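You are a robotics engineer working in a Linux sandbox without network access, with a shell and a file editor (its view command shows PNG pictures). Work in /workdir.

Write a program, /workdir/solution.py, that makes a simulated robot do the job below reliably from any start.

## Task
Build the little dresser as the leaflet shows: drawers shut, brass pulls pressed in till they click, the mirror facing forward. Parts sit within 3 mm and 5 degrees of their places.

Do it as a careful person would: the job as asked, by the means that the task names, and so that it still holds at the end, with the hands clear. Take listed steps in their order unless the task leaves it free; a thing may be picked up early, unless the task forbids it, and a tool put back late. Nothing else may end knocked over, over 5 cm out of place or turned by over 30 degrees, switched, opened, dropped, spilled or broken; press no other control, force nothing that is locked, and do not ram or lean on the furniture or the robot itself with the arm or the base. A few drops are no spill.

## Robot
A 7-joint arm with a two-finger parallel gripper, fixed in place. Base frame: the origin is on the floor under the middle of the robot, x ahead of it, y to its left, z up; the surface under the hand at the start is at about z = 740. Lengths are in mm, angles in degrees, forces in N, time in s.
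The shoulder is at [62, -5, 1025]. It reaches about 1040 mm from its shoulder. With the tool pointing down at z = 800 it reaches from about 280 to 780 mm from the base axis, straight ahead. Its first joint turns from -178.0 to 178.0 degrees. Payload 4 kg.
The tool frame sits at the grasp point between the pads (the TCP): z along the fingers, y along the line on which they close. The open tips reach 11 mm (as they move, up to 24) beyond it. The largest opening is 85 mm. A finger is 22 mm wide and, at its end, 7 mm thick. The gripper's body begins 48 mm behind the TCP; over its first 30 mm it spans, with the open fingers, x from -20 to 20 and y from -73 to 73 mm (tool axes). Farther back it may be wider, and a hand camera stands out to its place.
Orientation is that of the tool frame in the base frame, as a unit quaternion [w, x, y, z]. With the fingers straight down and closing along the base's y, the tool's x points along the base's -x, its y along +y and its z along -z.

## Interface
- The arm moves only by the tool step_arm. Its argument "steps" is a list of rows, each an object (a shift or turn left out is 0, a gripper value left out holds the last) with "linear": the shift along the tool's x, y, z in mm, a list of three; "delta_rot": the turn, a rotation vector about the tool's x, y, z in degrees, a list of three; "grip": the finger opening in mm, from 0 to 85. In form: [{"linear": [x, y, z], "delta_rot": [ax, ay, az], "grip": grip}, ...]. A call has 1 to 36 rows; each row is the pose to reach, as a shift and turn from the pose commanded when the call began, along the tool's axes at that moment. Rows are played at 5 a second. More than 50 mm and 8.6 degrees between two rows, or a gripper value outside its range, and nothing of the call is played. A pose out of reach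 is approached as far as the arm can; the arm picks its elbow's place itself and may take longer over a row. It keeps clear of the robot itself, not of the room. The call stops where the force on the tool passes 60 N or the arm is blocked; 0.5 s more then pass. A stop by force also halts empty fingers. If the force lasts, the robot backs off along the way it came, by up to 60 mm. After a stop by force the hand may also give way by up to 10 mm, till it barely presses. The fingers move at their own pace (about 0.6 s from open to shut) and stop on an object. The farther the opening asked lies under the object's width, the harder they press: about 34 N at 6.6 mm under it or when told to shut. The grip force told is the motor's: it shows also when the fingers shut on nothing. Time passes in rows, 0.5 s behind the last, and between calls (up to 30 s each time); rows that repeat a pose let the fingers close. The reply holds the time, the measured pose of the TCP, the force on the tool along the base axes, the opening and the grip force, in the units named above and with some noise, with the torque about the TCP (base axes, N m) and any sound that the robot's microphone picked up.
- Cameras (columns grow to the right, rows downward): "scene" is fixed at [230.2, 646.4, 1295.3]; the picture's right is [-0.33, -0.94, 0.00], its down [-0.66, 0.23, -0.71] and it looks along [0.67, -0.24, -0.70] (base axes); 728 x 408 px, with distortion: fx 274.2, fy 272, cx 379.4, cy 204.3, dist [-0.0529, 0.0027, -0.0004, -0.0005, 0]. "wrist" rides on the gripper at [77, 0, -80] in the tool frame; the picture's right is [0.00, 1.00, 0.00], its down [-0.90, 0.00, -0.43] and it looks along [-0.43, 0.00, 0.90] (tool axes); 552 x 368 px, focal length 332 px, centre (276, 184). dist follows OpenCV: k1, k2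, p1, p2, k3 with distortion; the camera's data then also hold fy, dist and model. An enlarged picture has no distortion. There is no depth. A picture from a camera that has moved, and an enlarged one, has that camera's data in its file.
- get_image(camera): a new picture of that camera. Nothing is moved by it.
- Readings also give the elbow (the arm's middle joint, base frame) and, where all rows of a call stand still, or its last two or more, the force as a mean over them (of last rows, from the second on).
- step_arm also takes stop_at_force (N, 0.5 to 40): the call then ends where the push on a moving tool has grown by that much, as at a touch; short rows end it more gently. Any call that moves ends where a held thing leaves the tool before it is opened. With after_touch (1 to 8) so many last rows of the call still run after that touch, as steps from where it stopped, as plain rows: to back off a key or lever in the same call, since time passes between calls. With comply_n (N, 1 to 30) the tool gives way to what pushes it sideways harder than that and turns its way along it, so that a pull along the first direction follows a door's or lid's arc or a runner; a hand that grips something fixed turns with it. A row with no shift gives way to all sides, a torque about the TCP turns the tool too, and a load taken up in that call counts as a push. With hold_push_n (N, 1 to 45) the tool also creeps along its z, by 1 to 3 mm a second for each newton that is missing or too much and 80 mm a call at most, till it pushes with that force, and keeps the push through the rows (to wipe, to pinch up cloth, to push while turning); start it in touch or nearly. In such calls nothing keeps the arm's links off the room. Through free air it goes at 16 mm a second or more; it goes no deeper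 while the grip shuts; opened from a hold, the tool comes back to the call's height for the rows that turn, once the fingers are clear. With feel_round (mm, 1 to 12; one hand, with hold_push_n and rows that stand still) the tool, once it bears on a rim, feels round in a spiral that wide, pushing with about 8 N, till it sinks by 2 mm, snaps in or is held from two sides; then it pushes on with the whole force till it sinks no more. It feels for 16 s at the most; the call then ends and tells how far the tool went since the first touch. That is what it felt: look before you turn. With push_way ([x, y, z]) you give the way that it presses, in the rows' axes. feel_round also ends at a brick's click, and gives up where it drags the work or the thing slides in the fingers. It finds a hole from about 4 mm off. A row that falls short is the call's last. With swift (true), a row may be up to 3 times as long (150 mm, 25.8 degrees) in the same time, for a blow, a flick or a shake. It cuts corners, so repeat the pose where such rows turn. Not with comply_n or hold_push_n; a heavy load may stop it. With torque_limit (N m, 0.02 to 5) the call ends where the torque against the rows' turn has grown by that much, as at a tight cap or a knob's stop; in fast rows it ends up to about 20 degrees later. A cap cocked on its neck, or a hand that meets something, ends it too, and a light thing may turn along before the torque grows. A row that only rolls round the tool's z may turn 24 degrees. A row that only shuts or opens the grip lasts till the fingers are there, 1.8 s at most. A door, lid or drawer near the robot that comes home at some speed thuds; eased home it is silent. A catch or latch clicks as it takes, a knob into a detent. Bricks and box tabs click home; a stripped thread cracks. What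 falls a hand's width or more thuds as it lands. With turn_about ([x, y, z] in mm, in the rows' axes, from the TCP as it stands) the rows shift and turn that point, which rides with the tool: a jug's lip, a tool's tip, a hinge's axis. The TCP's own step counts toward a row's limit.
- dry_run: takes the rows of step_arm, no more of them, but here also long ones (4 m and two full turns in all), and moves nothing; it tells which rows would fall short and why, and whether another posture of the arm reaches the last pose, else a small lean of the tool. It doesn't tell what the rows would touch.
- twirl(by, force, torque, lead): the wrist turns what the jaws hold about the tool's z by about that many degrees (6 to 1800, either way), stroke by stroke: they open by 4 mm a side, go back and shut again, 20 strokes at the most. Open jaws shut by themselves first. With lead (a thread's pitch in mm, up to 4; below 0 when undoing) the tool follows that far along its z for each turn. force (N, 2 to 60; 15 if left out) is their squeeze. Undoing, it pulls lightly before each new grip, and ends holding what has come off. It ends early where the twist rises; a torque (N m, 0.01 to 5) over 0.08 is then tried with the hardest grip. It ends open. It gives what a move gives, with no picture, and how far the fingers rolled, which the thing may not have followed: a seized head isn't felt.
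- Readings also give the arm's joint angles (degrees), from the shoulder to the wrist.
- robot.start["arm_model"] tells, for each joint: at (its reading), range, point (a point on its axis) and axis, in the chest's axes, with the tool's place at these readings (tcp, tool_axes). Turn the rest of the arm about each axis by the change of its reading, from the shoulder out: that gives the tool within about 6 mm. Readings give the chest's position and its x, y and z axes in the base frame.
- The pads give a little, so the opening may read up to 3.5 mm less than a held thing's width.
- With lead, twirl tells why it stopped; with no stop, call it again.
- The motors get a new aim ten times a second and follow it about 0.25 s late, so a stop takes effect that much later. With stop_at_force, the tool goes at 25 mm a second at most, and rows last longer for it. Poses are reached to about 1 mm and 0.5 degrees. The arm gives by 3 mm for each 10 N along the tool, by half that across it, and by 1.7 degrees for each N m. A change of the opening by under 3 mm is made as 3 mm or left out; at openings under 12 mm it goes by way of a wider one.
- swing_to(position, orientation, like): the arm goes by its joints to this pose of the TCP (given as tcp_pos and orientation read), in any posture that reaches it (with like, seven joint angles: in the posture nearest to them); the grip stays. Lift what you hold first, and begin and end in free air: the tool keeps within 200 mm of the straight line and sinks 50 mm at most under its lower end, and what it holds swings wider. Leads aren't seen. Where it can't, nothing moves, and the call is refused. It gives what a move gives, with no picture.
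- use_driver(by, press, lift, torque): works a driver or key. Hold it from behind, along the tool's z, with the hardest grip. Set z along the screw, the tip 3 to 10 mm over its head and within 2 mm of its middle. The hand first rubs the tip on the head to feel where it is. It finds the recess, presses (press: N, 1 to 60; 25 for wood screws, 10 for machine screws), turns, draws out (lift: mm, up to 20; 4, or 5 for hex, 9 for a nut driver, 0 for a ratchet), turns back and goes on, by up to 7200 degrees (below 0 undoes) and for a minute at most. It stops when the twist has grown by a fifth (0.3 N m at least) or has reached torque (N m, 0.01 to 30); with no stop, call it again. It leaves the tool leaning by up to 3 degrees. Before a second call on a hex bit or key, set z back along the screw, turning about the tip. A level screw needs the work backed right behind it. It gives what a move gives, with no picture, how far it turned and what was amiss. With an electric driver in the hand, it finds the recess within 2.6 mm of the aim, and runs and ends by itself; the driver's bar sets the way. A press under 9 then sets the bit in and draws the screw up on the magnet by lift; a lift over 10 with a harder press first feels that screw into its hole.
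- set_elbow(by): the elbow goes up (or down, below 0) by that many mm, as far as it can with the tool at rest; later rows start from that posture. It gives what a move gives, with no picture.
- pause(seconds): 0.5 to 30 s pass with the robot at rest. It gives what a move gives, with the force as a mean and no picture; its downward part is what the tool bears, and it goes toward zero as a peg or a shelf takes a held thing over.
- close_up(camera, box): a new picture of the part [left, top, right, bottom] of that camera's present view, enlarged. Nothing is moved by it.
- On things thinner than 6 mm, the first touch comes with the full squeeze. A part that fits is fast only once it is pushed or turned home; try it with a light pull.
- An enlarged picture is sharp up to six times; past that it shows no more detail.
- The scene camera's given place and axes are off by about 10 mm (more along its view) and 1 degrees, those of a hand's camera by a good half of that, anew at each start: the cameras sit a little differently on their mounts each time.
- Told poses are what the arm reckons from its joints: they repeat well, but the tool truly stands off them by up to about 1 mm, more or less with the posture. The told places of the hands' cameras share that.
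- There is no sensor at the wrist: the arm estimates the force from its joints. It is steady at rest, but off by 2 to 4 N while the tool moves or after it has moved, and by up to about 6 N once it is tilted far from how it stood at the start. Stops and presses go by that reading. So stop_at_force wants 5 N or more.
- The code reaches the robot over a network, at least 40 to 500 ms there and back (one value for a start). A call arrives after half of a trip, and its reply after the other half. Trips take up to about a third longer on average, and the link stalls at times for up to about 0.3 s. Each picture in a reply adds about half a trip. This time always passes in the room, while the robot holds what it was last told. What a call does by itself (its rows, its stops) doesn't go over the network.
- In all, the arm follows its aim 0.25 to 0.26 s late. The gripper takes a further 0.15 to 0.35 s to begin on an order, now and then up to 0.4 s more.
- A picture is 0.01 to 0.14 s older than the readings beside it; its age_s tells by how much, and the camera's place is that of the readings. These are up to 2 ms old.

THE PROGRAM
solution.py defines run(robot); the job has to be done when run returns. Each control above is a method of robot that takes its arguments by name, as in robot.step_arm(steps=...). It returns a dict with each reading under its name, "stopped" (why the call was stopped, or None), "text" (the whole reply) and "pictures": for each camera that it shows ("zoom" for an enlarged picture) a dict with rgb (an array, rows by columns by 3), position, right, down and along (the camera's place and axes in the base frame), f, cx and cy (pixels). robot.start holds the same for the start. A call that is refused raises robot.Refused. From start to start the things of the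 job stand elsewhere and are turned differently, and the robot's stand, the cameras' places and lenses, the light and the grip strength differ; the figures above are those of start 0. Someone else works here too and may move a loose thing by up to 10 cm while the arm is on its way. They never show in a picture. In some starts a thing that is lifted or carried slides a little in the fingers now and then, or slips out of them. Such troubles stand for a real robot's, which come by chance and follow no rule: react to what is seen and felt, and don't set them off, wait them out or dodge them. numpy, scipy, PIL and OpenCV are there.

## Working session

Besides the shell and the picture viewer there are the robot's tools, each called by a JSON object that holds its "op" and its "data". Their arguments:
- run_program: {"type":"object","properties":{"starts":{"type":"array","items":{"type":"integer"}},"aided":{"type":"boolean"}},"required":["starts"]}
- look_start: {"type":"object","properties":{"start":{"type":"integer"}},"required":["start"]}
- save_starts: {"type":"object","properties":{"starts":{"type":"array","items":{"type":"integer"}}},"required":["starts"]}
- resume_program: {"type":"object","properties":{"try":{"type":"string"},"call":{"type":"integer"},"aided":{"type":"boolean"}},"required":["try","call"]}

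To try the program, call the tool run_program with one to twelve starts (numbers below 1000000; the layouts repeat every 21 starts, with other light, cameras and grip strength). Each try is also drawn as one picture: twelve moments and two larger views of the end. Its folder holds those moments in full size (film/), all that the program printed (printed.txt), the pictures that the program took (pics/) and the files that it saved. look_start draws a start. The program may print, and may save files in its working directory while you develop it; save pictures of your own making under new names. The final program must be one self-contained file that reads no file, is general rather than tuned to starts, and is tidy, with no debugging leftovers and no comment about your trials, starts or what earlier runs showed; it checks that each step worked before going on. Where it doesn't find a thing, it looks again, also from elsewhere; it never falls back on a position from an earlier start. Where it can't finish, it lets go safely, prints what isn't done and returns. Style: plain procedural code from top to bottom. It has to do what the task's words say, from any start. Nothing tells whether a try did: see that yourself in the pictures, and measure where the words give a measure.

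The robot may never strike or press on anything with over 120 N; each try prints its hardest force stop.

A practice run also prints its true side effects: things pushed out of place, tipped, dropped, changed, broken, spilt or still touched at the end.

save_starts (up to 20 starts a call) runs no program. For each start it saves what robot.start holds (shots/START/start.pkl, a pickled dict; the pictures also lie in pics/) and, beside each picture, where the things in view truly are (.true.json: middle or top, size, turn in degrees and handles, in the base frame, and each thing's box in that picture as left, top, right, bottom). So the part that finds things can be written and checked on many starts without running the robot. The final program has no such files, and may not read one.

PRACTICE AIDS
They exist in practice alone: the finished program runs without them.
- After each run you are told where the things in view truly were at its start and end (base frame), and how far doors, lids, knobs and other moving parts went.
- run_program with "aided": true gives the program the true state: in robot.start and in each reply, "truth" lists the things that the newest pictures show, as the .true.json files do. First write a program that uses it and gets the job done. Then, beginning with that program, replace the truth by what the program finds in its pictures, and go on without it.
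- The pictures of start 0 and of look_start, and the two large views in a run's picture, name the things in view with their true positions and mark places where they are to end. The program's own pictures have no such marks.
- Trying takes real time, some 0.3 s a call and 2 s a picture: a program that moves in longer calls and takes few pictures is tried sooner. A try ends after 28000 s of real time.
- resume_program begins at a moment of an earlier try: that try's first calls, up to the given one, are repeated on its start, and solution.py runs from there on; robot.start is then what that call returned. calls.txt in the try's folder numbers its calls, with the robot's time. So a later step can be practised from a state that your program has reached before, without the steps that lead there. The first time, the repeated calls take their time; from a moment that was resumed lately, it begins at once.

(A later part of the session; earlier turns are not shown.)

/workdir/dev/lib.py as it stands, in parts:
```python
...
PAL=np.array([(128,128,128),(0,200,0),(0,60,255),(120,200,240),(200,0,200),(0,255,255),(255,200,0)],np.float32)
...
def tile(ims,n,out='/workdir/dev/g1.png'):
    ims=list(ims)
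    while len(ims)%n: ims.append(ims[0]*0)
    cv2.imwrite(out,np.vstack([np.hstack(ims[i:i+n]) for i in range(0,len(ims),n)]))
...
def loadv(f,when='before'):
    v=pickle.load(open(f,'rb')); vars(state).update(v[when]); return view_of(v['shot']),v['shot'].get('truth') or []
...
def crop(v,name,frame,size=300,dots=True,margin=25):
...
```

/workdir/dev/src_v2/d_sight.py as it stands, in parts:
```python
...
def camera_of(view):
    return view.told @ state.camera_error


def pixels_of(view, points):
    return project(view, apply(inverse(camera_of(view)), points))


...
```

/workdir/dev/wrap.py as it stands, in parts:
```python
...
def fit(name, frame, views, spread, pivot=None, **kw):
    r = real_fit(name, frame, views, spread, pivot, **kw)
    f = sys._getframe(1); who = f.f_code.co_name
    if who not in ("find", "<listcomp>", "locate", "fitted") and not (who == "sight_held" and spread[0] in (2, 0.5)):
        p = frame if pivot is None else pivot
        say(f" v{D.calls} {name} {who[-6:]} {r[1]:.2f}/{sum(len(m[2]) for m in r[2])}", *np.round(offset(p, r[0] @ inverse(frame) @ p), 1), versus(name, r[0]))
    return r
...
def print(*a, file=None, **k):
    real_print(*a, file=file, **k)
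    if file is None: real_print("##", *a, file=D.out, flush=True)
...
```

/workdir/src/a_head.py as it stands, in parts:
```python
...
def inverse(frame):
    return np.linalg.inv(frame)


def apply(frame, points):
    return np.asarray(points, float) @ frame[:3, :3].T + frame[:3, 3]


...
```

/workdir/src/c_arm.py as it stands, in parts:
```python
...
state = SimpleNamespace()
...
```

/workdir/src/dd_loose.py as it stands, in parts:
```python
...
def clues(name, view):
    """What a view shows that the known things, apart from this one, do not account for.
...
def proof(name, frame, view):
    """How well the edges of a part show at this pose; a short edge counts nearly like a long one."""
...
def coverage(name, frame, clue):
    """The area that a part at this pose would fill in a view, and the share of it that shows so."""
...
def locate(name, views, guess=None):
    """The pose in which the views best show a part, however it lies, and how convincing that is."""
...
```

```bash
cd /workdir; for s in 117 118 119; do echo "=== $s"; grep -E "^(==|--|##|!|   placed|Trace)" runs/026_start$s/trace.txt | cut -c1-160; done | head -400
```

```text
=== 117
!#37 views_from swing_to at [383.6, 27.4, 976.6] F [ 4  1 -1] w 85.2  
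!#38 views_from pause at [383.6, 27.4, 976.6] F [ 4  1 -1] w 85.2  
!#54 views_from swing_to at [344.4, 28.8, 988.3] F [5 1 2] w 85.2  
== right side from call 65, real 282 s
-- plan #65 right side -5 w10 tool [  0.  34. 128. 116. 116. -21.]  0s
!#88 push_home [ 6.5 -0.  18.4] at [278.8, 1.0, 889.7] F [2 1 2] w 9.9 stopped in row 12: touch 
   placed right side [-0.06  0.   -0.07 -0.02 -0.06 -0.2 ]
== left side from call 91, real 353 s
-- plan #91 left side -1 w10 tool [  0.   4. 128. 125. 125.  -5.]  0s
!#111 push_home [ 1.7 -0.  19.8] at [447.9, 71.2, 889.2] F [2 0 5] w 9.9  
   placed left side [ 0.24  0.27  0.01 -0.04 -0.15 -0.01]
== back from call 114, real 397 s
-- plan #114 back -2 w6 tool [ 30.   0. 120. 180.   0.   0.]  1s
!#141 push_home [-0.3 -0.3 49.2] at [400.0, 10.1, 880.9] F [-1 -1  7] w 5.9  
   placed back [-0.21 -0.07 -0.12 -0.18 -0.22  0.02]
== drawer 1 from call 144, real 490 s
-- belief moved drawer 1 50 100
-- plan #144 drawer 1 -8 w9 tool [  0.  -4.  35. 178.   0.  23.]  0s
!#156 take pause at [397.5, -143.3, 847.3] F [ 4 -1  2] w 60.1  
-- plan #161 drawer 1 -8 w9 tool [ 20.  -4.  35. 176.   0.  39.]  0s
!#167 take swing_to at [344.5, 76.9, 1000.4] F [ 4  2 -2] w 60.1  
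!#192 push_home [  0.1 -43.8   0.2] at [326.4, 110.0, 796.6] F [ 0  7 -2] w 8.7  
   placed drawer 1 [-0.41  0.23  0.38 -0.35  0.05  0.12]
== drawer 2 from call 195, real 653 s
-- plan #195 drawer 2 -1 w9 tool [-10.  -4.  35.   0. 180.   0.]  0s
!#223 push_home [ 0.1 43.8 -0.7] at [354.7, 116.0, 840.0] F [1 5 3] w 8.7  
   placed drawer 2 [ 0.24  0.48  1.18 -0.93 -0.2  -0.11]
== drawer 3 from call 226, real 769 s
-- plan #226 drawer 3 -3 w9 tool [ -10.   -4.   35.   -0. -170.   -0.]  0s
!#251 push_home [ 0.  43.8 -0.1] at [354.5, 115.8, 883.2] F [1 5 1] w 8.7  
   placed drawer 3 [ 0.05  0.78  1.07 -0.81 -0.43  0.07]
== top from call 254, real 869 s
-- plan #254 top 0 w22 tool [  0.   0.  46.   0. 180.   0.]  0s
!#276 push_home [ 0.1 -0.1 11.5] at [359.0, 55.0, 935.8] F [ 2 -1  0] w 22.0 stopped in row 10: touch 
!#278 push_home [ 0.2 -0.4  2.7] at [359.5, 54.9, 935.5] F [ 3 -4  6] w 22.0  
   placed top [-0.38  1.5  -0.06 -1.1  -0.18 -0.14]
== pull 1 from call 281, real 953 s
-- plan #281 pull 1 -45 w22.0 tool [  7.  -3.  23.   0. 176.   0.] rest None [ 454. -135.  748.] tilt 0 6s
-- inject (0, 40)
## At the pull 1: the pull 1 slipped out of the fingers.
-- recover #294 lost ['pull 1'] held None
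-- locate #307 pull 1 views 3 at [ 527. -183.  748.] up [0. 0. 1.] share 0.66 e 1.0 -0.4 0.0 2.7 1s
-- locate #324 pull 1 views 4 at [ 527. -183.  748.] up [0. 0. 1.] share 0.77 e 1.0 0.0 0.0 -0.5 2s
-- plan #331 pull 1 -36 w22.0 tool [  -5.   -3.   21. -180.    0.    6.] rest None [ 454. -170.  748.] tilt 0 9s
!#334 take swing_to at [526.8, -182.9, 843.5] F [4 1 2] w 60.1  
!#335 take pause at [527.1, -182.7, 844.0] F [4 1 2] w 60.1  
!#338 take g36.0 at [527.1, -182.7, 843.9] F [4 1 2] w 36.0  
!#346 set_down [0.5 0.  7.5] at [448.5, -172.8, 768.4] F [0 1 2] w 22.0 stopped in row 9: touch 
-- plan #349 pull 1 -18 w16 tool [   0.  -22.   20. -112.  112.   28.]  0s
!#363 put_in swing_to at [390.5, 85.1, 979.0] F [4 0 1] w 16.1  
!#364 put_in swing_to at [332.4, 169.7, 1000.1] F [4 0 0] w 16.1  
!#365 put_in swing_to at [332.1, 169.4, 800.8] F [4 0 3] w 16.1  
!#366 put_in pause at [332.3, 169.4, 801.0] F [4 0 3] w 16.1  
!#371 press_home [-9.7  0.   5.2] at [338.9, 142.4, 801.5] F [0 4 2] w 16.1  {'heard': 'snap'}
   placed pull 1 [-1.06 -0.46  0.14 -0.31 -0.    0.  ]
== pull 2 from call 374, real 1169 s
-- belief moved pull holder 90 100
-- plan #374 pull 2 -42 w22.0 tool [  7.  -3.  23.   0. 176.   0.] rest None [ 419. -135.  748.] tilt 0 6s
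!#382 keep_above swing_to at [548.1, -100.9, 1020.5] F [ 6  0 -1] w 60.8  
!#383 keep_above pause at [548.2, -100.9, 1019.9] F [ 6  0 -1] w 60.8  
-- plan #387 pull 2 -42 w22.0 tool [  7.  -3.  23.   0. 176.   0.] rest None [ 454. -170.  748.] tilt 0 6s
!#403 set_down [0.5 0.  7.5] at [459.9, -173.4, 769.8] F [2 1 3] w 22.0 stopped in row 9: touch 
!#406 let_go [ -0.   0. -75.] at [454.6, -174.1, 845.6] F [ 4  2 -1] w 35.6  
-- plan #406 pull 2 -15 w16 tool [   0.  -20.   20. -116.  116.   21.]  0s
!#407 take g60 at [454.6, -174.0, 845.6] F [ 4  2 -1] w 59.5  
!#408 take swing_to at [453.5, -193.1, 837.6] F [4 0 0] w 59.5  
!#409 take swing_to at [454.1, -215.6, 837.9] F [4 1 0] w 59.5  
!#410 take pause at [454.1, -215.4, 838.0] F [4 1 0] w 59.5  
!#419 put_in swing_to at [439.1, -34.7, 984.6] F [ 6 -1  0] w 16.1  
!#428 press_home [-10.3   0.    3.8] at [339.7, 138.9, 843.8] F [0 5 1] w 16.1  {'heard': 'snap'}
   placed pull 2 [-0.17 -0.21 -0.13 -0.47  0.13 -0.  ]
== pull 3 from call 431, real 1322 s
-- plan #431 pull 3 -42 w22.0 tool [  7.  -3.  23.   0. 176.   0.] rest None [ 454. -170.  748.] tilt 0 7s
!#440 take [ 1.  -0.3 55.6] at [563.8, -231.0, 797.8] F [5 2 1] w 35.6  
!#442 take g0 at [564.1, -231.9, 776.5] F [4 1 1] w 22.0  
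!#450 set_down [0.5 0.  7.5] at [459.6, -173.4, 769.5] F [2 1 3] w 22.0 stopped in row 9: touch 
!#453 let_go [  0.   0. -75.] at [455.1, -173.5, 845.1] F [ 5  1 -1] w 35.6  
-- plan #453 pull 3 -15 w16 tool [   0.  -20.   20. -116.  116.   21.]  0s
!#454 take g60 at [455.1, -173.5, 845.0] F [ 5  1 -1] w 59.5  
!#467 put_in swing_to at [456.8, -61.5, 1114.3] F [ 4  0 -1] w 16.1  
!#469 put_in swing_to at [387.1, 118.5, 1126.1] F [5 0 1] w 16.1  
!#478 press_home [-10.3   0.    3.8] at [339.5, 139.8, 885.5] F [2 5 3] w 16.1  {'heard': 'snap'}
!#479 let_go g26 at [339.5, 139.8, 885.5] F [4 1 1] w 25.7  
   placed pull 3 [-0.65  0.48  0.66 -0.95 -0.16  0.  ]
== post 1 from call 481, real 1466 s
-- plan #481 post 1 0 w12 tool [  0.   0.  92. 127. 127.   0.]  0s
!#493 put_in swing_to at [554.0, -116.1, 1060.8] F [4 0 1] w 12.1  
-- inject (0, 40)
!#494 put_in g85 at [529.1, -85.0, 1056.8] F [3 1 0] w 85.2  {'heard': 'thud'}
## At the post 1: the post 1 slipped out of the fingers.
-- recover #495 lost ['post 1'] held None
-- locate #506 post 1 views 3 at [533. -17. 747.] up [-0.    1.    0.01] share 0.91 e -0.0 -0.5 -0.8 -0.2 tilt 89 5s
!#507 views_from swing_to at [540.4, -42.2, 872.2] F [4 0 1] w 30.1  
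!#508 views_from pause at [540.6, -42.6, 872.5] F [4 0 1] w 30.1  
!#515 views_from swing_to at [564.4, 61.6, 844.7] F [5 2 2] w 30.1  
!#516 views_from pause at [564.2, 61.6, 844.5] F [4 2 2] w 30.1  
-- locate #517 post 1 views 3 at [532. -17. 747.] up [ 0.01 -1.    0.02] share 0.92 e -0.1 0.1 -0.7 -0.1 tilt 89 5s
!#524 views_from swing_to at [381.6, 183.2, 1073.1] F [ 4 -1  1] w 30.1  
!#525 views_from pause at [381.7, 183.0, 1073.1] F [ 4 -1  1] w 30.1  
-- plan #526 post 1 -63 w12 tool [ -0. -22.  45. -68.  68.  70.] rest None [559.  51. 748.] tilt 90 4s
!#527 take g60 at [381.7, 183.0, 1073.1] F [ 4 -1  1] w 60.1  
!#537 take [ -1.6  -0.3 -32. ] at [535.3, -20.2, 799.7] F [ 4  1 -1] w 12.1  
!#544 set_down [ 0.3 -0.   7.5] at [558.7, 6.7, 767.5] F [3 1 2] w 12.1 stopped in row 9: touch 
-- plan #547 post 1 0 w12 tool [  0.   0.  92. 127. 127.   0.]  0s
!#554 take [ 0.3 -0.3 55. ] at [557.9, -361.9, 855.1] F [3 2 4] w 25.7  
!#559 put_in swing_to at [436.4, 33.3, 1035.6] F [ 4  0 -1] w 12.1  
!#560 put_in pause at [436.7, 33.0, 1035.4] F [ 4  0 -1] w 12.1  
!#567 push_home [-0.  -0.  17.8] at [436.3, 33.8, 989.6] F [2 0 9] w 12.1  
!#568 take_up_play [-0.7  0.  -0.7] at [435.9, 34.1, 989.6] F [ 3 -1  6] w 12.1  
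!#570 let_go [ -0.   0. -75.] at [435.7, 34.5, 1062.8] F [4 0 0] w 26.0  
   placed post 1 [ 0.1   2.24 -0.59 -0.35 -0.01  0.01]
== post 2 from call 571, real 1711 s
-- plan #571 post 2 -20 w12 tool [  -0.  -21.   58. -101.  101.   41.] rest post holder [ 556. -312.  743.] tilt 0 2s
!#572 take g60 at [435.7, 34.5, 1062.7] F [4 0 0] w 60.1  
!#586 set_down swing_to at [477.2, -274.9, 847.8] F [4 2 2] w 12.1  
!#592 set_down [13.5 -0.  14. ] at [534.1, -312.8, 811.6] F [ 1 -1  2] w 12.1 stopped in row 9: touch 
!#599 set_down [7.1 0.5 7.9] at [534.2, -312.7, 801.8] F [1 0 4] w 12.1 stopped in row 11: touch 
-- plan #602 post 2 0 w12 tool [  0.   0.  92. 127. 127.   0.]  0s
!#617 put_in swing_to at [298.9, 3.5, 1037.8] F [4 1 0] w 12.1  
!#625 push_home [-0.1 -0.  17.6] at [299.7, 3.0, 989.7] F [2 2 7] w 12.1  
!#626 take_up_play [-1.2  0.  -0.7] at [299.6, 3.5, 989.7] F [3 0 6] w 12.1  
   placed post 2 [ 0.26  2.23 -0.11 -0.31 -0.25 -0.07]
== mirror from call 629, real 1875 s
-- plan #629 mirror -1 w8 tool [ -9.   0. 100.   0. 180.   0.]  0s
!#640 take g0 at [530.5, 427.9, 845.5] F [4 0 2] w 8.1  
!#642 put_in swing_to at [431.1, 335.1, 1140.2] F [ 4  0 -2] w 8.1  
!#643 put_in swing_to at [439.7, 161.6, 1144.9] F [3 4 0] w 8.1  
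-- slid mirror [ 1.3  0.   4.   0.   0.1 -0. ]
-- slid mirror [-2.   0.  -0.7 -0.   2.6  0. ]
!#660 push_home [1.2 0.4 4.6] at [378.1, 20.6, 1025.6] F [1 1 0] w 8.1 stopped in row 5: touch 
   placed mirror [-0.41  1.45 -0.88 -0.72  0.35 -0.07]
## The dresser is built.
## calls 675 real 2003 s
=== 118
== right side from call 68, real 295 s
-- belief moved plinth 90 220
-- plan #68 right side -1 w10 tool [  0.   4. 128. 125. 125.  -5.]  0s
## At the right side: the dresser is not where it was.
-- recover #85 lost [] held right side
!#93 set_down [ 1.9  0.  21.4] at [293.5, 569.4, 889.3] F [-2 -1  0] w 10.0 stopped in row 24: touch 
-- plan #106 right side -1 w10 tool [  0.   4. 128. 125. 125.  -5.]  0s
   placed right side [-0.09 -0.19 -0.02  0.04 -0.03 -0.  ]
== left side from call 129, real 466 s
-- plan #129 left side -1 w10 tool [   0.    4.  128. -125.  125.    5.]  0s
   placed left side [ 0.11 -0.38  0.   -0.11  0.08 -0.09]
== back from call 154, real 537 s
-- plan #154 back -2 w6 tool [-30.   0. 120.   0. 180.   0.]  1s
   placed back [-0.25 -0.03  0.05 -0.07  0.06 -0.05]
== drawer 1 from call 186, real 647 s
-- plan #186 drawer 1 -8 w9 tool [  0.  -4.  35. 178.   0.  23.]  0s
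   placed drawer 1 [ 2.03 -0.08 -0.08 -0.37 -0.    0.18]
== drawer 2 from call 215, real 757 s
-- plan #215 drawer 2 -1 w9 tool [ 10.  -4.  35. 180.   0.   0.]  0s
-- inject (0, 40)
!#231 put_in g85 at [522.4, 248.3, 1030.8] F [-1  0 -1] w 85.2  {'heard': 'thud'}
## At the drawer 2: the drawer 2 slipped out of the fingers.
-- recover #232 lost ['drawer 2'] held None
-- locate #244 drawer 2 views 3 at [558. 223. 759.] up [-0.01 -0.03  1.  ] share 0.91 e 0.3 0.4 -0.6 0.4 7s
-- locate #258 drawer 2 views 4 at [558. 223. 761.] up [-0.   -0.01  1.  ] share 0.92 e -0.2 0.1 0.6 0.4 11s
-- plan #266 drawer 2 -1 w9 tool [ 10.  -4.  35. 180.   0.   0.]  0s
   placed drawer 2 [ 0.05  0.08  0.46 -0.36  0.16  0.16]
== drawer 3 from call 291, real 1000 s
-- plan #291 drawer 3 -1 w9 tool [ 10.  -4.  35. 180.   0.   0.]  0s
-- plan #302 drawer 3 -1 w9 tool [ 10.  -4.  35. 180.   0.   0.]  0s
   placed drawer 3 [ 0.13  0.13  0.11 -0.37  0.24  0.04]
== top from call 330, real 1127 s
-- belief moved top 90 100
-- plan #330 top 0 w22 tool [  0.   0.  46.   0. 180.   0.]  0s
-- plan #340 top 0 w22 tool [  0.   0.  46. 180.   0.   0.]  0s
!#354 take [ -0.   0. -40.] at [34.4, 521.7, 825.5] F [-1 -1 -5] w 22.0  
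!#355 put_in swing_to at [31.3, 499.8, 1070.8] F [ 0  0 -5] w 22.0  
!#356 put_in swing_to at [192.3, 469.4, 1039.7] F [ 0  0 -5] w 22.0  
!#357 put_in swing_to at [368.2, 393.9, 1069.6] F [-1 -1 -4] w 22.0  
!#358 put_in swing_to at [409.5, 446.8, 977.4] F [-1 -1 -5] w 22.0  
!#359 put_in pause at [409.5, 447.1, 978.6] F [-1 -1 -4] w 22.0  
!#361 put_in [ 0.1 -0.4 29.4] at [409.7, 447.6, 948.6] F [-2  0 -4] w 22.0  
!#363 put_in [-0.2 -0.1  1.9] at [409.4, 447.4, 947.3] F [-2  0 -4] w 22.0  
!#366 push_home [0.6 0.7 2.2] at [409.8, 448.1, 936.7] F [-4  0  2] w 22.0  
   placed top [ 1.5   0.61 -0.27 -0.34  0.19  0.14]
== pull 1 from call 369, real 1227 s
-- plan #369 pull 1 -45 w22.0 tool [  7.  -3.  23.   0. 176.   0.] rest None [558. 247. 748.] tilt 0 5s
!#384 set_down [0.5 0.  7.5] at [563.4, 244.3, 770.4] F [0 0 1] w 22.0 stopped in row 9: touch 
-- plan #387 pull 1 -18 w16 tool [   0.  -22.   20. -112.  112.   28.]  0s
!#406 press_home [-9.7 -0.   5.2] at [480.7, 396.4, 801.4] F [ 1 -2  0] w 16.0  {'heard': 'snap'}
   placed pull 1 [ 0.11 -0.5  -0.07  0.26  0.11  0.  ]
== pull 2 from call 409, real 1338 s
-- plan #409 pull 2 -42 w22.0 tool [  7.  -3.  23.   0. 176.   0.] rest None [558. 247. 748.] tilt 0 6s
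-- inject (0, 60)
## At the pull 2: the pull 2 slipped out of the fingers.
-- recover #423 lost ['pull 2'] held None
-- locate #440 pull 2 views 3 at [616. 303. 751.] up [0. 1. 0.] share 0.68 e -0.4 -0.0 0.4 -82.1 1s
-- locate #455 pull 2 views 4 at [616. 303. 751.] up [0. 1. 0.] share 0.76 e -0.3 0.0 -0.1 -47.1 2s
-- plan #463 pull 2 -54 w16 tool [  0.  13. -15.  44.  44. -82.] rest None [556. 242. 748.] tilt 180 10s
-- inject (0, 30)
!#478 set_down g85 at [493.4, 58.7, 883.9] F [ 0 -2 -1] w 85.2  {'heard': 'thud'}
## At the pull 2: the pull 2 slipped out of the fingers.
-- recover #479 lost ['pull 2'] held None
-- locate #493 pull 2 views 3 at [502.  65. 748.] up [0. 0. 1.] share 0.10 e -1.1 0.2 0.0 -0.4 1s
-- locate #510 pull 2 views 4 at [502.  64. 748.] up [0. 0. 1.] share 0.82 e -0.6 0.6 0.0 0.2 1s
-- plan #518 pull 2 -15 w16 tool [   0.  -20.   20. -116.  116.   21.]  0s
!#539 press_home [-10.3   0.    3.7] at [479.7, 398.5, 843.2] F [ 0 -1 -1] w 16.0  {'heard': 'snap'}
   placed pull 2 [ 0.48 -0.63 -0.02 -0.07 -0.01  0.  ]
== pull 3 from call 542, real 1668 s
-- plan #542 pull 3 -42 w22.0 tool [  7.  -3.  23.   0. 176.   0.] rest None [593. 212. 748.] tilt 0 5s
!#556 set_down [0.5 0.  7.5] at [600.2, 209.4, 770.3] F [-1 -2  0] w 22.0 stopped in row 10: touch 
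-- plan #559 pull 3 -15 w16 tool [   0.  -20.   20. -116.  116.   21.]  0s
!#579 press_home [-1.9 -0.   0.7] at [478.3, 397.4, 885.5] F [ 2 -2  0] w 16.0  {'heard': 'snap'}
   placed pull 3 [-0.63 -0.57 -0.05 -0.04  0.13 -0.  ]
== post 1 from call 582, real 1784 s
-- plan #582 post 1 -2 w12 tool [   0.    0.   92. -119. -119.  -16.]  0s
   placed post 1 [ 1.31  0.85 -0.    0.09  0.38  0.14]
== post 2 from call 607, real 1863 s
-- plan #607 post 2 -7 w12 tool [   0.    0.   92. -119. -119.  -16.]  0s
   placed post 2 [ 1.31  1.51 -0.69  0.28  0.46  0.07]
== mirror from call 633, real 1945 s
-- plan #633 mirror -3 w8 tool [-18.   0. 100.   0. 170.   0.]  0s
-- inject (0, 40)
!#646 put_in g85 at [312.1, 558.4, 1071.1] F [ 0 -1 -1] w 84.8  {'heard': 'thud'}
## At the mirror: the mirror slipped out of the fingers.
-- recover #647 lost ['mirror'] held None
-- locate #661 mirror views 3 at [577. 532. 980.] up [-0.39  0.14  0.91] share -0.02 e 193.1 -150.9 279.6 -15.5 tilt 44 5s
-- locate #666 mirror views 1 at [720. 452. 947.] up [ 0.24 -0.18 -0.95] share -0.34 e 504.8 -39.5 6.7 -63.2 tilt 44 1s
-- locate #669 mirror views 1 at [573. 534. 968.] up [ 0.05 -0.07 -1.  ] share -0.41 e 160.5 -303.9 -116.7 67.2 tilt 44 2s
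-- locate #721 mirror views 3 at [242. 558. 822.] up [ 0.65 -0.26  0.72] share -0.14 e 0.1 -0.3 -1.7 -0.7 tilt 44 6s
-- locate #738 mirror views 4 at [242. 558. 822.] up [ 0.64 -0.27  0.72] share 0.04 e -0.2 -0.2 -1.8 -0.3 tilt 44 9s
-- locate #744 mirror views 1 at [-162.  814.  852.] up [-0.28 -0.67 -0.69] share 0.45 e 15.3 -367.1 306.6 14.5 tilt 44 1s
-- locate #748 mirror views 1 at [-56. 941. 821.] up [-0.25  0.   -0.97] share 0.35 e 281.5 -388.2 -71.0 28.5 tilt 44 1s
-- locate #751 mirror views 1 at [  -5. 1074.  807.] up [ 0.7  -0.48 -0.53] share 0.11 e -101.7 -464.7 317.5 -33.3 tilt 44 1s
-- locate #754 mirror views 1 at [-94. 926. 807.] up [ 0.01  0.   -1.  ] share 0.49 e 229.8 -441.2 16.3 23.8 tilt 44 1s
-- locate #757 mirror views 1 at [-27. 991. 811.] up [-0.04  0.   -1.  ] share 0.18 e 362.5 -357.3 -3.4 31.2 tilt 44 1s
-- locate #760 mirror views 1 at [  21. 1092.  825.] up [ 0.45 -0.46 -0.77] share -0.03 e 71.2 -474.2 322.1 -15.8 tilt 44 1s
-- locate #818 mirror views 3 at [397. 452. 958.] up [ 0.07 -0.18  0.98] share -0.20 e 74.7 -197.5 96.0 -10.6 tilt 44 5s
-- locate #836 mirror views 4 at [242. 558. 822.] up [ 0.64 -0.26  0.72] share -0.07 e -0.2 0.0 -1.2 -0.2 tilt 44 8s
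-- locate #853 mirror views 4 at [242. 558. 822.] up [ 0.65 -0.27  0.71] share 0.04 e -0.3 -0.1 -1.5 -0.4 tilt 44 9s
-- locate #868 mirror views 3 at [ 890. -201.  789.] up [-0.13 -0.54  0.83] share 0.03 e 15.2 -820.7 -569.7 -6.1 tilt 44 4s
-- locate #873 mirror views 1 at [ 918. -197.  820.] up [0.06 0.42 0.91] share -0.06 e 26.3 919.5 -427.0 -2.6 tilt 44 1s
-- locate #876 mirror views 1 at [1035.  -79.  867.] up [ 0.13  0.41 -0.9 ] share -0.00 e 54.8 940.7 387.3 2.5 tilt 44 1s
-- locate #886 mirror views 1 at [1012.  -90.  819.] up [-0.07 -0.47 -0.88] share 0.07 e -45.2 -882.1 484.0 1.3 tilt 44 1s
-- locate #890 mirror views 1 at [1041.  -93.  814.] up [-0.13 -0.41  0.9 ] share -0.02 e 165.3 -931.4 -410.9 -4.4 tilt 44 1s
## At the mirror: the mirror is not to be found.
-- recover #890 lost ['mirror'] held None
-- locate #905 mirror views 3 at [609. 644. 886.] up [-0.45 -0.89  0.01] share 0.64 e -158.7 12.4 348.3 34.4 tilt 44 5s
-- locate #954 mirror views 3 at [241. 558. 821.] up [ 0.65 -0.24  0.72] share -0.16 e -0.5 0.5 -1.5 -0.7 tilt 44 6s
-- locate #971 mirror views 4 at [242. 558. 822.] up [ 0.65 -0.27  0.71] share 0.04 e -0.3 -0.2 -1.5 -0.4 tilt 44 9s
-- locate #977 mirror views 1 at [-146.  832.  845.] up [ 0.15  0.72 -0.68] share 0.58 e 22.0 339.5 330.8 6.4 tilt 44 1s
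-- locate #981 mirror views 1 at [   1. 1102.  777.] up [-0.01 -0.5  -0.87] share 0.12 e 218.4 -458.3 313.4 -0.7 tilt 44 1s
-- locate #984 mirror views 1 at [-104.  899.  821.] up [-0.31  0.   -0.95] share 0.45 e 191.0 -441.4 -61.1 23.7 tilt 44 1s
-- locate #987 mirror views 1 at [ -13. 1083.  787.] up [-0.02 -0.48 -0.88] share 0.10 e 200.4 -465.4 290.3 -0.2 tilt 44 1s
!#1013 views_from swing_to at [148.5, 500.8, 1110.3] F [-4  0 -2] w 30.0  
!#1014 views_from pause at [148.7, 500.9, 1110.5] F [-4  0 -2] w 30.0  
!#1016 views_from swing_to at [387.3, 389.7, 1110.7] F [-4 -2 -3] w 30.0  
!#1017 views_from pause at [387.0, 390.1, 1110.4] F [-4 -2 -3] w 30.0  
-- locate #1045 mirror views 3 at [242. 558. 822.] up [ 0.65 -0.26  0.72] share -0.15 e 0.3 0.0 -1.3 -0.4 tilt 44 6s
!#1050 views_from swing_to at [217.9, 582.8, 1031.9] F [-4 -2 -1] w 30.0  
-- locate #1062 mirror views 4 at [242. 558. 821.] up [ 0.65 -0.26  0.72] share 0.04 e -0.4 0.0 -2.0 -0.3 tilt 44 9s
-- locate #1077 mirror views 3 at [ 873. -189.  822.] up [ 0.29 -0.61 -0.73] share -0.20 e -140.9 -768.3 590.0 -14.4 tilt 44 5s
-- locate #1082 mirror views 1 at [ 866. -218.  859.] up [-0.33  0.45 -0.83] share -0.06 e 49.3 901.0 423.5 -10.9 tilt 44 1s
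-- locate #1085 mirror views 1 at [ 860. -228.  881.] up [-0.08 -0.43  0.9 ] share -0.15 e -86.2 -923.4 -379.4 -3.1 tilt 44 1s
-- locate #1088 mirror views 1 at [ 966. -111.  852.] up [ 0.13 -0.47 -0.87] share 0.06 e -101.9 -880.9 432.1 -4.9 tilt 44 1s
-- locate #1092 mirror views 1 at [1111.  -11.  810.] up [-0.01 -0.4  -0.92] share -0.05 e -216.3 -927.9 415.9 -1.2 tilt 44 1s
-- locate #1096 mirror views 1 at [1107.   -5.  845.] up [-0.02 -0.35  0.94] share -0.25 e 219.3 -953.9 -330.8 -1.3 tilt 44 2s
## At the mirror: the mirror is not to be found.
-- recover #1096 lost ['mirror'] held None
-- locate #1110 mirror views 3 at [ 572.  560. 1004.] up [-0.56  0.54  0.63] share -0.10 e -115.4 342.1 -109.8 41.4 tilt 44 5s
-- locate #1114 mirror views 1 at [715. 465. 961.] up [-0.12  0.41  0.9 ] share -0.66 e 415.5 268.4 86.4 -82.7 tilt 44 2s
-- locate #1117 mirror views 1 at [636. 518. 970.] up [-0.87 -0.39  0.3 ] share -0.73 e -145.5 -272.6 -289.8 43.4 tilt 44 2s
-- locate #1170 mirror views 3 at [411. 476. 962.] up [ 0.18 -0.05 -0.98] share -0.08 e 87.6 170.9 -134.4 -1.6 tilt 44 5s
-- locate #1184 mirror views 3 at [186. 558. 812.] up [-0.85 -0.52 -0.1 ] share 0.07 e 35.0 -40.6 17.4 -73.1 tilt 44 6s
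-- locate #1198 mirror views 4 at [242. 557. 821.] up [ 0.64 -0.27  0.72] share 0.04 e -1.1 -0.3 -1.7 -0.4 tilt 44 10s
-- locate #1221 mirror views 1 at [-151.  879.  803.] up [0.02 0.73 0.68] share 0.58 e -55.0 330.8 -380.6 -1.5 tilt 44 1s
-- locate #1225 mirror views 1 at [-59. 955. 817.] up [-0.09  0.   -1.  ] share 0.28 e 294.7 -400.5 -21.4 27.5 tilt 44 1s
-- locate #1228 mirror views 1 at [  -6. 1072.  814.] up [-0.11 -0.46 -0.88] share -0.02 e 221.1 -472.3 231.6 2.5 tilt 44 1s
-- locate #1231 mirror views 1 at [-114.  870.  874.] up [ 0.41  0.   -0.91] share 0.35 e 177.8 -440.0 21.4 24.0 tilt 44 1s
-- locate #1234 mirror views 1 at [  -3. 1064.  829.] up [-0.88 -0.46  0.11] share -0.10 e 210.8 -474.3 -215.7 -75.1 tilt 44 1s
-- locate #1238 mirror views 1 at [  34. 1138.  800.] up [-0.28 -0.37 -0.88] share -0.19 e 321.0 -507.8 138.4 5.7 tilt 44 1s
!#1265 views_from swing_to at [147.9, 500.0, 1110.1] F [-4 -1 -2] w 30.0  
-- locate #1297 mirror views 3 at [ 192. 1194.  767.] up [-0.07  0.99 -0.15] share -0.28 e 332.9 48.4 544.5 -72.7 tilt 44 4s
-- locate #1311 mirror views 3 at [ 833. -191.  821.] up [-0.14  0.12  0.98] share -0.23 e 126.4 940.3 -103.4 -0.0 tilt 44 4s
-- locate #1316 mirror views 1 at [979. -76. 866.] up [-0.19 -0.51 -0.84] share 0.05 e 30.0 -857.5 460.2 5.7 tilt 44 1s
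-- locate #1320 mirror views 1 at [1060.  -32.  855.] up [ 0.46 -0.43 -0.78] share -0.12 e -340.1 -914.3 262.3 -15.0 tilt 44 1s
-- locate #1329 mirror views 1 at [ 957. -100.  816.] up [-1.   -0.    0.01] share 0.29 e 10.2 -864.7 445.2 -30.5 tilt 44 1s
-- locate #1332 mirror views 1 at [1018.  -36.  840.] up [ 0.01 -0.   -1.  ] share 0.05 e -632.3 -746.0 -23.9 -33.7 tilt 44 1s
-- locate #1335 mirror views 1 at [1129.    9.  808.] up [ 0.01 -0.43 -0.9 ] share -0.19 e -236.8 -913.0 447.6 -0.8 tilt 44 1s
## At the mirror: the mirror is not to be found.
## Stopped, since the mirror could not be put in. Not put in: mirror.
## calls 1340 real 3480 s
=== 119
!#20 views_from swing_to at [104.3, 506.7, 1110.2] F [0 4 0] w 85.2  
!#21 views_from pause at [104.7, 506.7, 1110.2] F [0 4 0] w 85.2  
!#50 views_from swing_to at [543.2, 294.8, 1041.8] F [ 1  6 -1] w 85.2  
== right side from call 71, real 320 s
-- plan #71 right side -1 w10 tool [  0.   4. 128. 125. 125.  -5.]  0s
!#82 take [ -3.    0.  -33.9] at [602.3, 278.8, 921.9] F [ 0  1 -4] w 10.1  
!#92 push_home [ 1.6  0.  19.4] at [423.2, 80.1, 890.1] F [-2  2  4] w 10.1  
!#94 let_go [  0.  -0. -75.] at [424.3, 74.2, 962.5] F [ 0  2 -4] w 25.9  
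   placed right side [ 0.11  0.16  0.08 -0.04 -0.18 -0.28]
== left side from call 95, real 390 s
-- belief moved rack 90 100
-- plan #95 left side -1 w10 tool [   0.    4.  128. -125.  125.    5.]  0s
!#96 take g60 at [424.2, 74.1, 962.3] F [ 0  2 -4] w 60.0  
-- plan #105 left side -1 w10 tool [  0.   4. 128. 125. 125.  -5.]  0s
-- slid left side [-0.3  0.   2.7 -0.   0.4 -0. ]
!#120 put_in [ 1.6  0.8 27.7] at [594.2, 135.6, 911.0] F [-1  3 -5] w 10.1  
!#123 put_in [ 0.5 -0.3  2.2] at [594.5, 135.5, 908.6] F [ 0  1 -4] w 10.1  
   placed left side [ 0.1   0.03 -0.3  -0.01  0.01  0.17]
== back from call 127, real 483 s
-- plan #127 back -2 w6 tool [-30.   0. 120.   0. 180.   0.]  1s
!#146 put_in [ 0.3 -0.6 35. ] at [552.9, 69.4, 1015.4] F [-1  0 -4] w 6.0  
   placed back [ 0.08  0.08 -0.08 -0.07 -0.09  0.1 ]
== drawer 1 from call 159, real 611 s
-- plan #159 top -5 w22 tool [  0.   0.  46. 180.   0.   0.] rest None [335. 430. 740.] tilt 0 2s
!#162 take swing_to at [348.3, 371.5, 930.3] F [-2  4 -3] w 60.0  
!#170 take [  0.   0. -40.] at [348.9, 371.2, 825.4] F [-3  0 -5] w 22.1  
-- inject (0, 40)
## At the drawer 1: the top slipped out of the fingers.
-- recover #173 lost ['top'] held None
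-- locate #187 top views 3 at [341. 402. 757.] up [ 0. -0.  1.] share 0.94 e 0.0 -0.7 -1.3 0.1 6s
-- locate #201 top views 4 at [342. 402. 757.] up [ 0. -0.  1.] share 0.94 e 0.3 -0.8 -0.7 0.1 9s
-- plan #208 drawer 1 -9 w9 tool [  0.  -4.  35. 178.   0.  23.]  0s
!#224 take [ 15.5   0.  -58. ] at [402.3, -263.3, 835.2] F [-2  2 -5] w 8.9  
## At the drawer 1: no clear way for the arm.
-- recover #224 lost [] held drawer 1
!#228 set_down swing_to at [450.0, -361.3, 930.7] F [-2  2 -4] w 8.9  
!#233 set_down [-2.1  0.1  7.8] at [404.8, -392.7, 774.3] F [-2  1 -1] w 8.9 stopped in row 9: touch 
-- plan #243 drawer 1 -8 w9 tool [  0.  -4.  35. 178.   0.  23.]  0s
!#250 take swing_to at [460.9, 124.3, 1000.3] F [-1  1 -4] w 60.7  
## At the drawer 1: no clear way for the arm.
-- recover #260 lost [] held drawer 1
!#266 set_down [-2.1  0.1  7.5] at [406.4, -392.2, 775.0] F [-1  0  0] w 8.9 stopped in row 10: touch 
-- plan #276 drawer 1 -7 w9 tool [   0.   -4.   35.   -0. -165.   -0.]  0s
!#291 take [ 15.5   0.  -58. ] at [404.6, -392.6, 835.1] F [-3  3 -5] w 8.9  
## At the drawer 1: no clear way for the arm.
-- recover #291 lost [] held drawer 1
!#297 set_down [-2.1 -0.1  7.8] at [406.1, -392.2, 775.3] F [ 0  2 -3] w 8.9 stopped in row 11: touch 
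!#298 set_down [ 0.2  0.  -0.7] at [405.9, -392.4, 775.8] F [ 0  2 -4] w 8.9  
-- plan #307 drawer 1 -7 w9 tool [   0.   -4.   35.   -0. -165.   -0.]  0s
## At the drawer 1: no clear way for the arm.
-- recover #322 lost [] held drawer 1
!#330 let_go g25 at [404.7, -392.8, 774.9] F [-1  2 -4] w 24.7  
!#336 views_from swing_to at [520.8, 241.7, 1070.9] F [-2  0 -5] w 24.7  
!#337 views_from pause at [521.1, 241.4, 1071.2] F [-2  0 -5] w 24.7  
-- plan #338 drawer 1 -7 w9 tool [   0.   -4.   35.   -0. -165.   -0.]  0s
!#353 take [ 15.5   0.  -58. ] at [406.1, -393.0, 834.9] F [ 0  0 -4] w 9.1  
## At the drawer 1: no clear way for the arm.
-- recover #353 lost [] held drawer 1
-- plan #369 drawer 1 -7 w9 tool [   0.   -4.   35.   -0. -165.   -0.]  0s
## At the drawer 1: no clear way for the arm.
-- recover #384 lost [] held drawer 1
!#390 set_down [-2.1 -0.1  7.5] at [405.9, -392.2, 775.3] F [-3  4  0] w 8.9 stopped in row 8: touch 
-- plan #400 drawer 1 -7 w9 tool [   0.   -4.   35.   -0. -165.   -0.]  0s
!#413 take [ 0.  0. 20.] at [405.2, -391.3, 775.0] F [-4  1 -1] w 24.7  
!#414 take g0 at [405.3, -391.2, 775.1] F [-4  1 -1] w 9.1  
## At the drawer 1: no clear way for the arm.
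-- recover #415 lost [] held drawer 1
!#417 set_down swing_to at [405.2, -391.3, 810.0] F [-4  2 -2] w 8.9  
!#421 set_down [-2.  -0.1  7.8] at [406.6, -392.4, 775.2] F [-3  2  0] w 8.9 stopped in row 9: touch 
!#424 let_go [ -0.   0. -75.] at [425.2, -393.5, 848.3] F [-5  3 -3] w 24.7  
-- plan #431 drawer 1 -7 w9 tool [   0.   -4.   35.   -0. -165.   -0.]  0s
## At the drawer 1: no clear way for the arm.
-- recover #446 lost [] held drawer 1
!#451 set_down [-7.9  0.3 28.6] at [405.7, -391.6, 780.0] F [-1  4 -3] w 8.9  
!#452 set_down [-2.  -0.1  7.6] at [405.6, -391.8, 774.7] F [-2  3 -1] w 8.9 stopped in row 9: touch 
-- plan #462 drawer 1 -7 w9 tool [   0.   -4.   35.   -0. -165.   -0.]  0s
## At the drawer 1: no clear way for the arm.
-- recover #477 lost [] held drawer 1
!#482 set_down [-8.7 -0.6 29. ] at [406.1, -392.0, 779.5] F [-2  4 -2] w 8.9  
!#483 set_down [-2.  -0.   7.4] at [406.0, -392.4, 774.4] F [-2  5  0] w 8.9 stopped in row 9: touch 
!#484 set_down [ 0.2 -0.  -0.7] at [405.9, -392.6, 775.3] F [-2  4 -2] w 8.9  
-- plan #493 drawer 1 -7 w9 tool [   0.   -4.   35.   -0. -165.   -0.]  0s
!#500 take swing_to at [549.9, -131.2, 932.2] F [-4  1  1] w 60.7  
!#501 take swing_to at [424.5, -392.0, 847.0] F [-1  3 -4] w 60.7  
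!#506 take [-0. -0. 20.] at [405.9, -392.8, 775.1] F [-4  2 -2] w 24.5  
!#507 take g0 at [405.9, -392.9, 775.2] F [-4  2 -1] w 8.9  
## At the drawer 1: no clear way for the arm.
-- recover #508 lost [] held drawer 1
!#514 set_down [-1.9 -0.   7.4] at [405.3, -393.3, 775.5] F [-3  3 -1] w 8.9 stopped in row 8: touch 
!#522 views_from swing_to at [521.3, 242.0, 1071.6] F [-4  2  0] w 24.7  
!#523 views_from pause at [521.3, 241.8, 1071.7] F [-4  2  0] w 24.7  
-- plan #524 drawer 1 -7 w9 tool [   0.   -4.   35.   -0. -165.   -0.]  0s
!#526 views_from swing_to at [500.8, 135.3, 926.1] F [-4  0  0] w 24.7  
!#536 take [-0.1 -1.3 54.8] at [410.9, -392.9, 794.6] F [-2  5 -1] w 24.7  
## At the drawer 1: no clear way for the arm.
-- recover #539 lost [] held drawer 1
!#542 set_down pause at [404.5, -391.7, 810.4] F [-3  4  0] w 8.9  
!#544 set_down [-8.7 -0.1 28.7] at [406.5, -392.6, 780.4] F [-2  4 -3] w 8.9  
!#545 set_down [-2.  -0.1  7.6] at [406.1, -392.1, 775.2] F [-1  3 -1] w 8.9 stopped in row 9: touch 
!#548 let_go [ -0.   0. -75.] at [425.2, -393.2, 848.3] F [-4  2 -2] w 24.7  
-- plan #555 drawer 1 -7 w9 tool [   0.   -4.   35.   -0. -165.   -0.]  0s
!#562 take swing_to at [550.7, -131.3, 931.5] F [-4  3 -2] w 60.7  
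!#567 take [-0.6 -0.  55.2] at [410.9, -392.0, 793.6] F [-3  4 -1] w 24.7  
## At the drawer 1: no clear way for the arm.
-- recover #570 lost [] held drawer 1
!#573 set_down pause at [405.2, -391.9, 809.7] F [-1  3 -4] w 8.9  
!#576 set_down [-2.  -0.   7.3] at [405.1, -392.3, 774.6] F [-3  3 -1] w 8.9 stopped in row 10: touch 
-- plan #586 drawer 1 -7 w9 tool [   0.   -4.   35.   -0. -165.   -0.]  0s
!#587 views_from swing_to at [529.7, 194.2, 991.2] F [-1  4 -1] w 24.7  
!#599 take [ 0.  0. 20.] at [405.2, -393.8, 775.3] F [-1  4 -3] w 24.7  
!#600 take g0 at [404.8, -393.3, 775.5] F [ 0  5 -3] w 9.1  
## At the drawer 1: no clear way for the arm.
```

View /workdir/runs/026_start118/film.png

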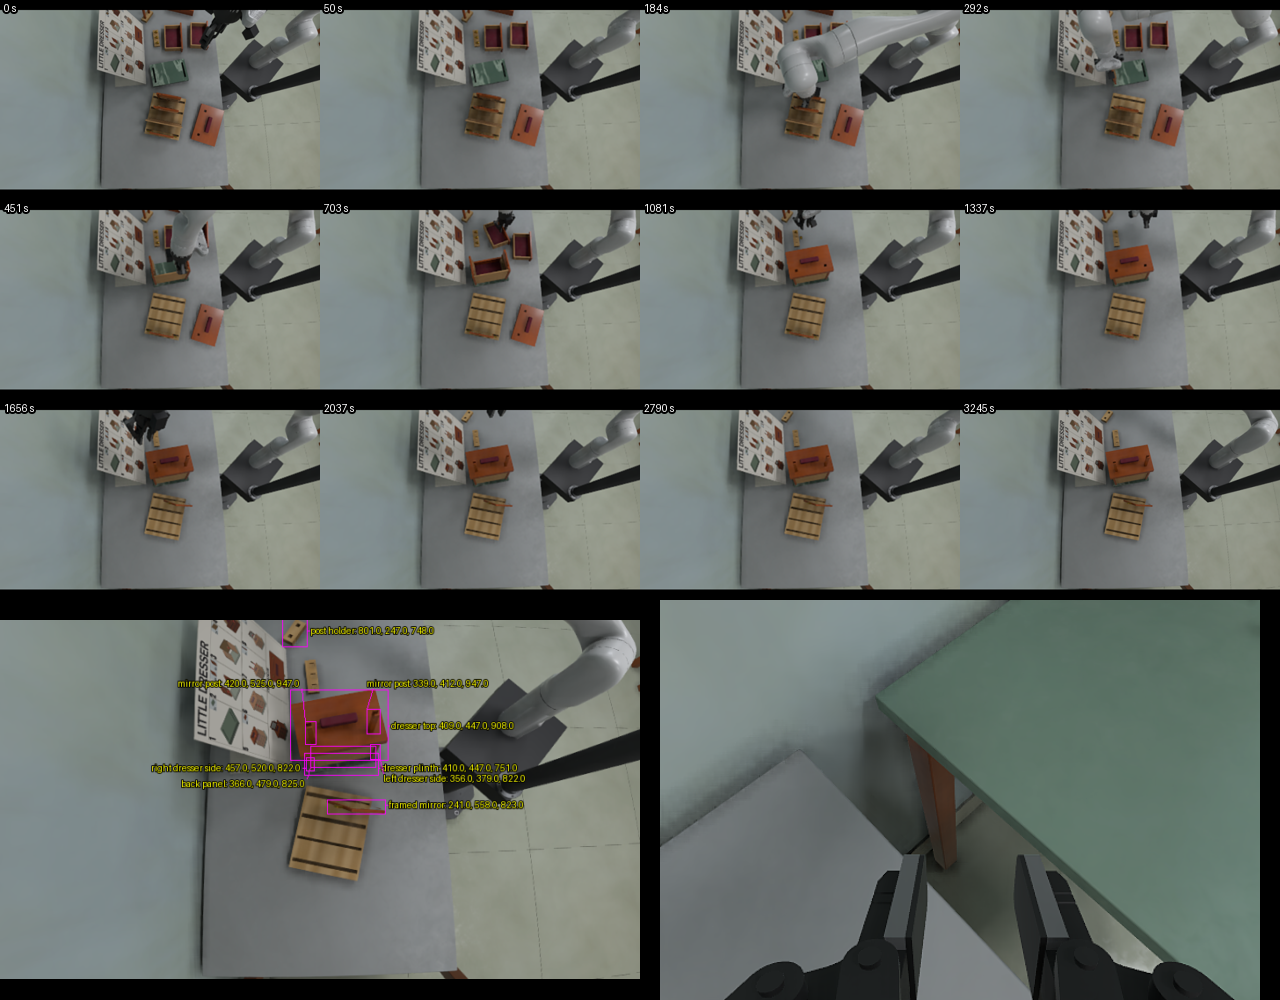

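```bash
cd /workdir; cat > dev/t2.py <<'E'
exec(open('/workdir/dev/lib.py').read())
fs=[f for f in sorted(glob.glob('runs/026_start118/v_*')) if 721<int(f.split('/v_')[1][:4])<=738]
vs=[loadv(f)[0] for f in fs]; guess=state.poses.pop('mirror')
F,sh=locate('mirror',vs,guess); print(sh)
ims=[]
for v in vs:
    c=clues('mirror',v); print(coverage('mirror',F,c),proof('mirror',F,v), fit('mirror',F,[v],(.3,)*6)[1])
    ims.append(crop(v,'mirror',F,320,False))
for v in vs:
    v.rgb=np.uint8((v.colours@PAL)[...,::-1].clip(0,255)); ims.append(crop(v,'mirror',F,320))
tile(ims,4)
E
export OMP_NUM_THREADS=1; python3 dev/t2.py; tail -1 dev/o1.txt; grep -c . dev/o1.txt; grep NONE dev/o1.txt | cut -c1-110
```

```text
0.039430413299868884
(np.float64(1503.273937482294), np.float64(0.30223553328864317)) -0.30503099646452236 0.6785714285714285
(np.float64(3273.46815292702), np.float64(-0.26341568375300306)) -1.3730586398614701 0.6077537058152793
(np.float64(2400.125354453971), np.float64(0.21269790660912774)) -3.7475711958846194 0.5883887801696019
(np.float64(2189.7780665205883), np.float64(0.1251947975876125)) 1.2414624323167192 0.6760048721071861
good 172 of 185
186
2 1 left side -x0 h29 r760 rak | NONE-207 5s
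3 17 post 2 +x0 h6 r574  | [-112 w12*] NONE-216 123s
6 16 post 2 +x1 h7 r473  | [-113 w12*] NONE-204 56s
8 16 post 2 -y1 h8 r745  | NONE-226 1s
9 1 left side -x0 h29 r506 rak | NONE-227 5s
9 16 post 2 +y1 h8 r300  | NONE-236 2s
10 0 right side +x25 h33 r611 plh,rak,lee | NONE-213 6s
10 1 left side -x5 h27 r525 plh,rak,top | [-143 w76*] NONE-292 17s
10 16 post 2 -x14 h18 r799 por | [-119 w12*] NONE-215 50s
13 16 post 2 -x1 h7 r658  | [-116 w12*] NONE-222 63s
15 16 post 2 -x1 h7 r656  | [-116 w12*] NONE-214 63s
17 16 post 2 -x23 h177 r636 top | [-121 w12*] NONE-213 66s
19 16 post 2 +x1 h7 r689  | [-116 w12*] NONE-216 59s
```

View /workdir/dev/g1.png

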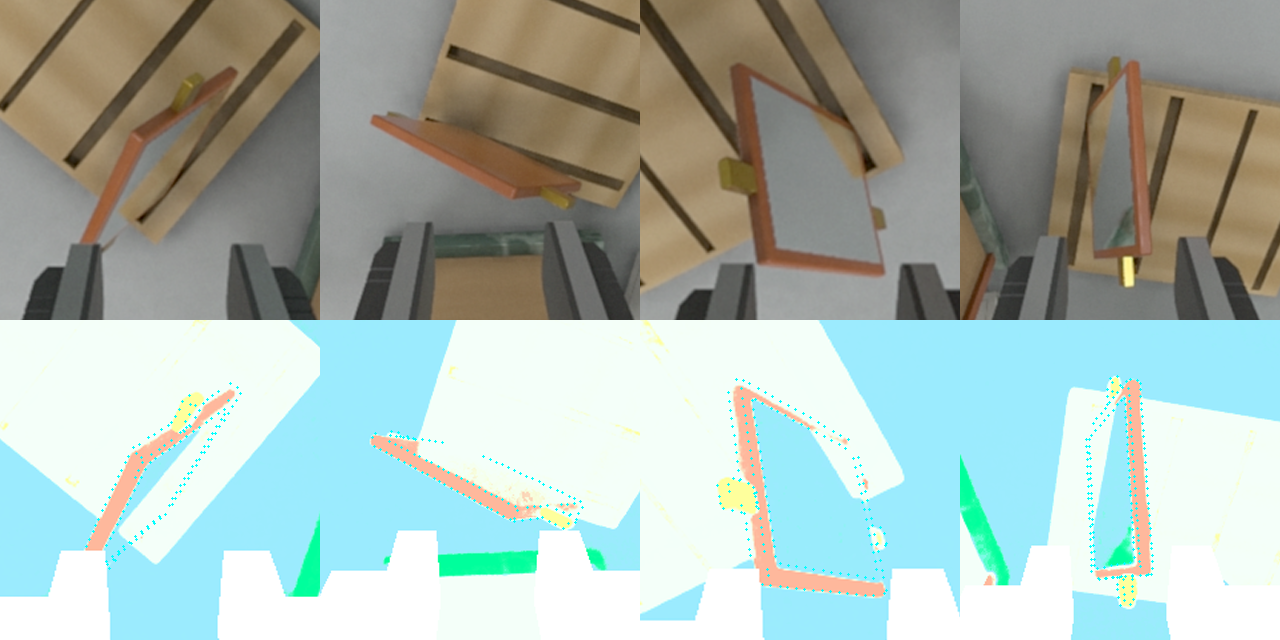

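```bash
cd /workdir; cat > dev/t2.py <<'E'
exec(open('/workdir/dev/lib.py').read())
ims=[]
for run in ('026_start117','026_start119'):
  for f in sorted(glob.glob(f'runs/{run}/v_*'),key=lambda f:int(f.split('/v_')[1][:4]))[-3:]:
    v,T=loadv(f); F=state.poses['mirror']
    eye=apply(inverse(F),camera_of(v)[:3,3]); print(eye)
    y=-4 if eye[1]<0 else 4
    X,Z=np.meshgrid(np.arange(-90,90,.45),np.arange(115,-15,-.45))
    px=pixels_of(v,apply(F,np.stack([X,X*0+y,Z],2)))
    im=cv2.remap(np.uint8(255*(v.rgb[:,:,::-1]/255)**.7),np.float32(px),None,cv2.INTER_CUBIC)
    for x0,z0 in product((-61,-53,53,61),(0,8,92,100)): cv2.circle(im,(int((x0+90)/.45),int((115-z0)/.45)),1,(255,255,0),-1)
    ims.append(im)
tile(ims,3)
E
export OMP_NUM_THREADS=1; python3 dev/t2.py
```

```text
[-37.56 -37.81 315.23]
[ -73.39 -216.27  267.31]
[-56.11 143.18 269.51]
[-38.32 -34.54 304.59]
[ -77.35 -209.7   257.91]
[-50.36 140.47 259.62]
```

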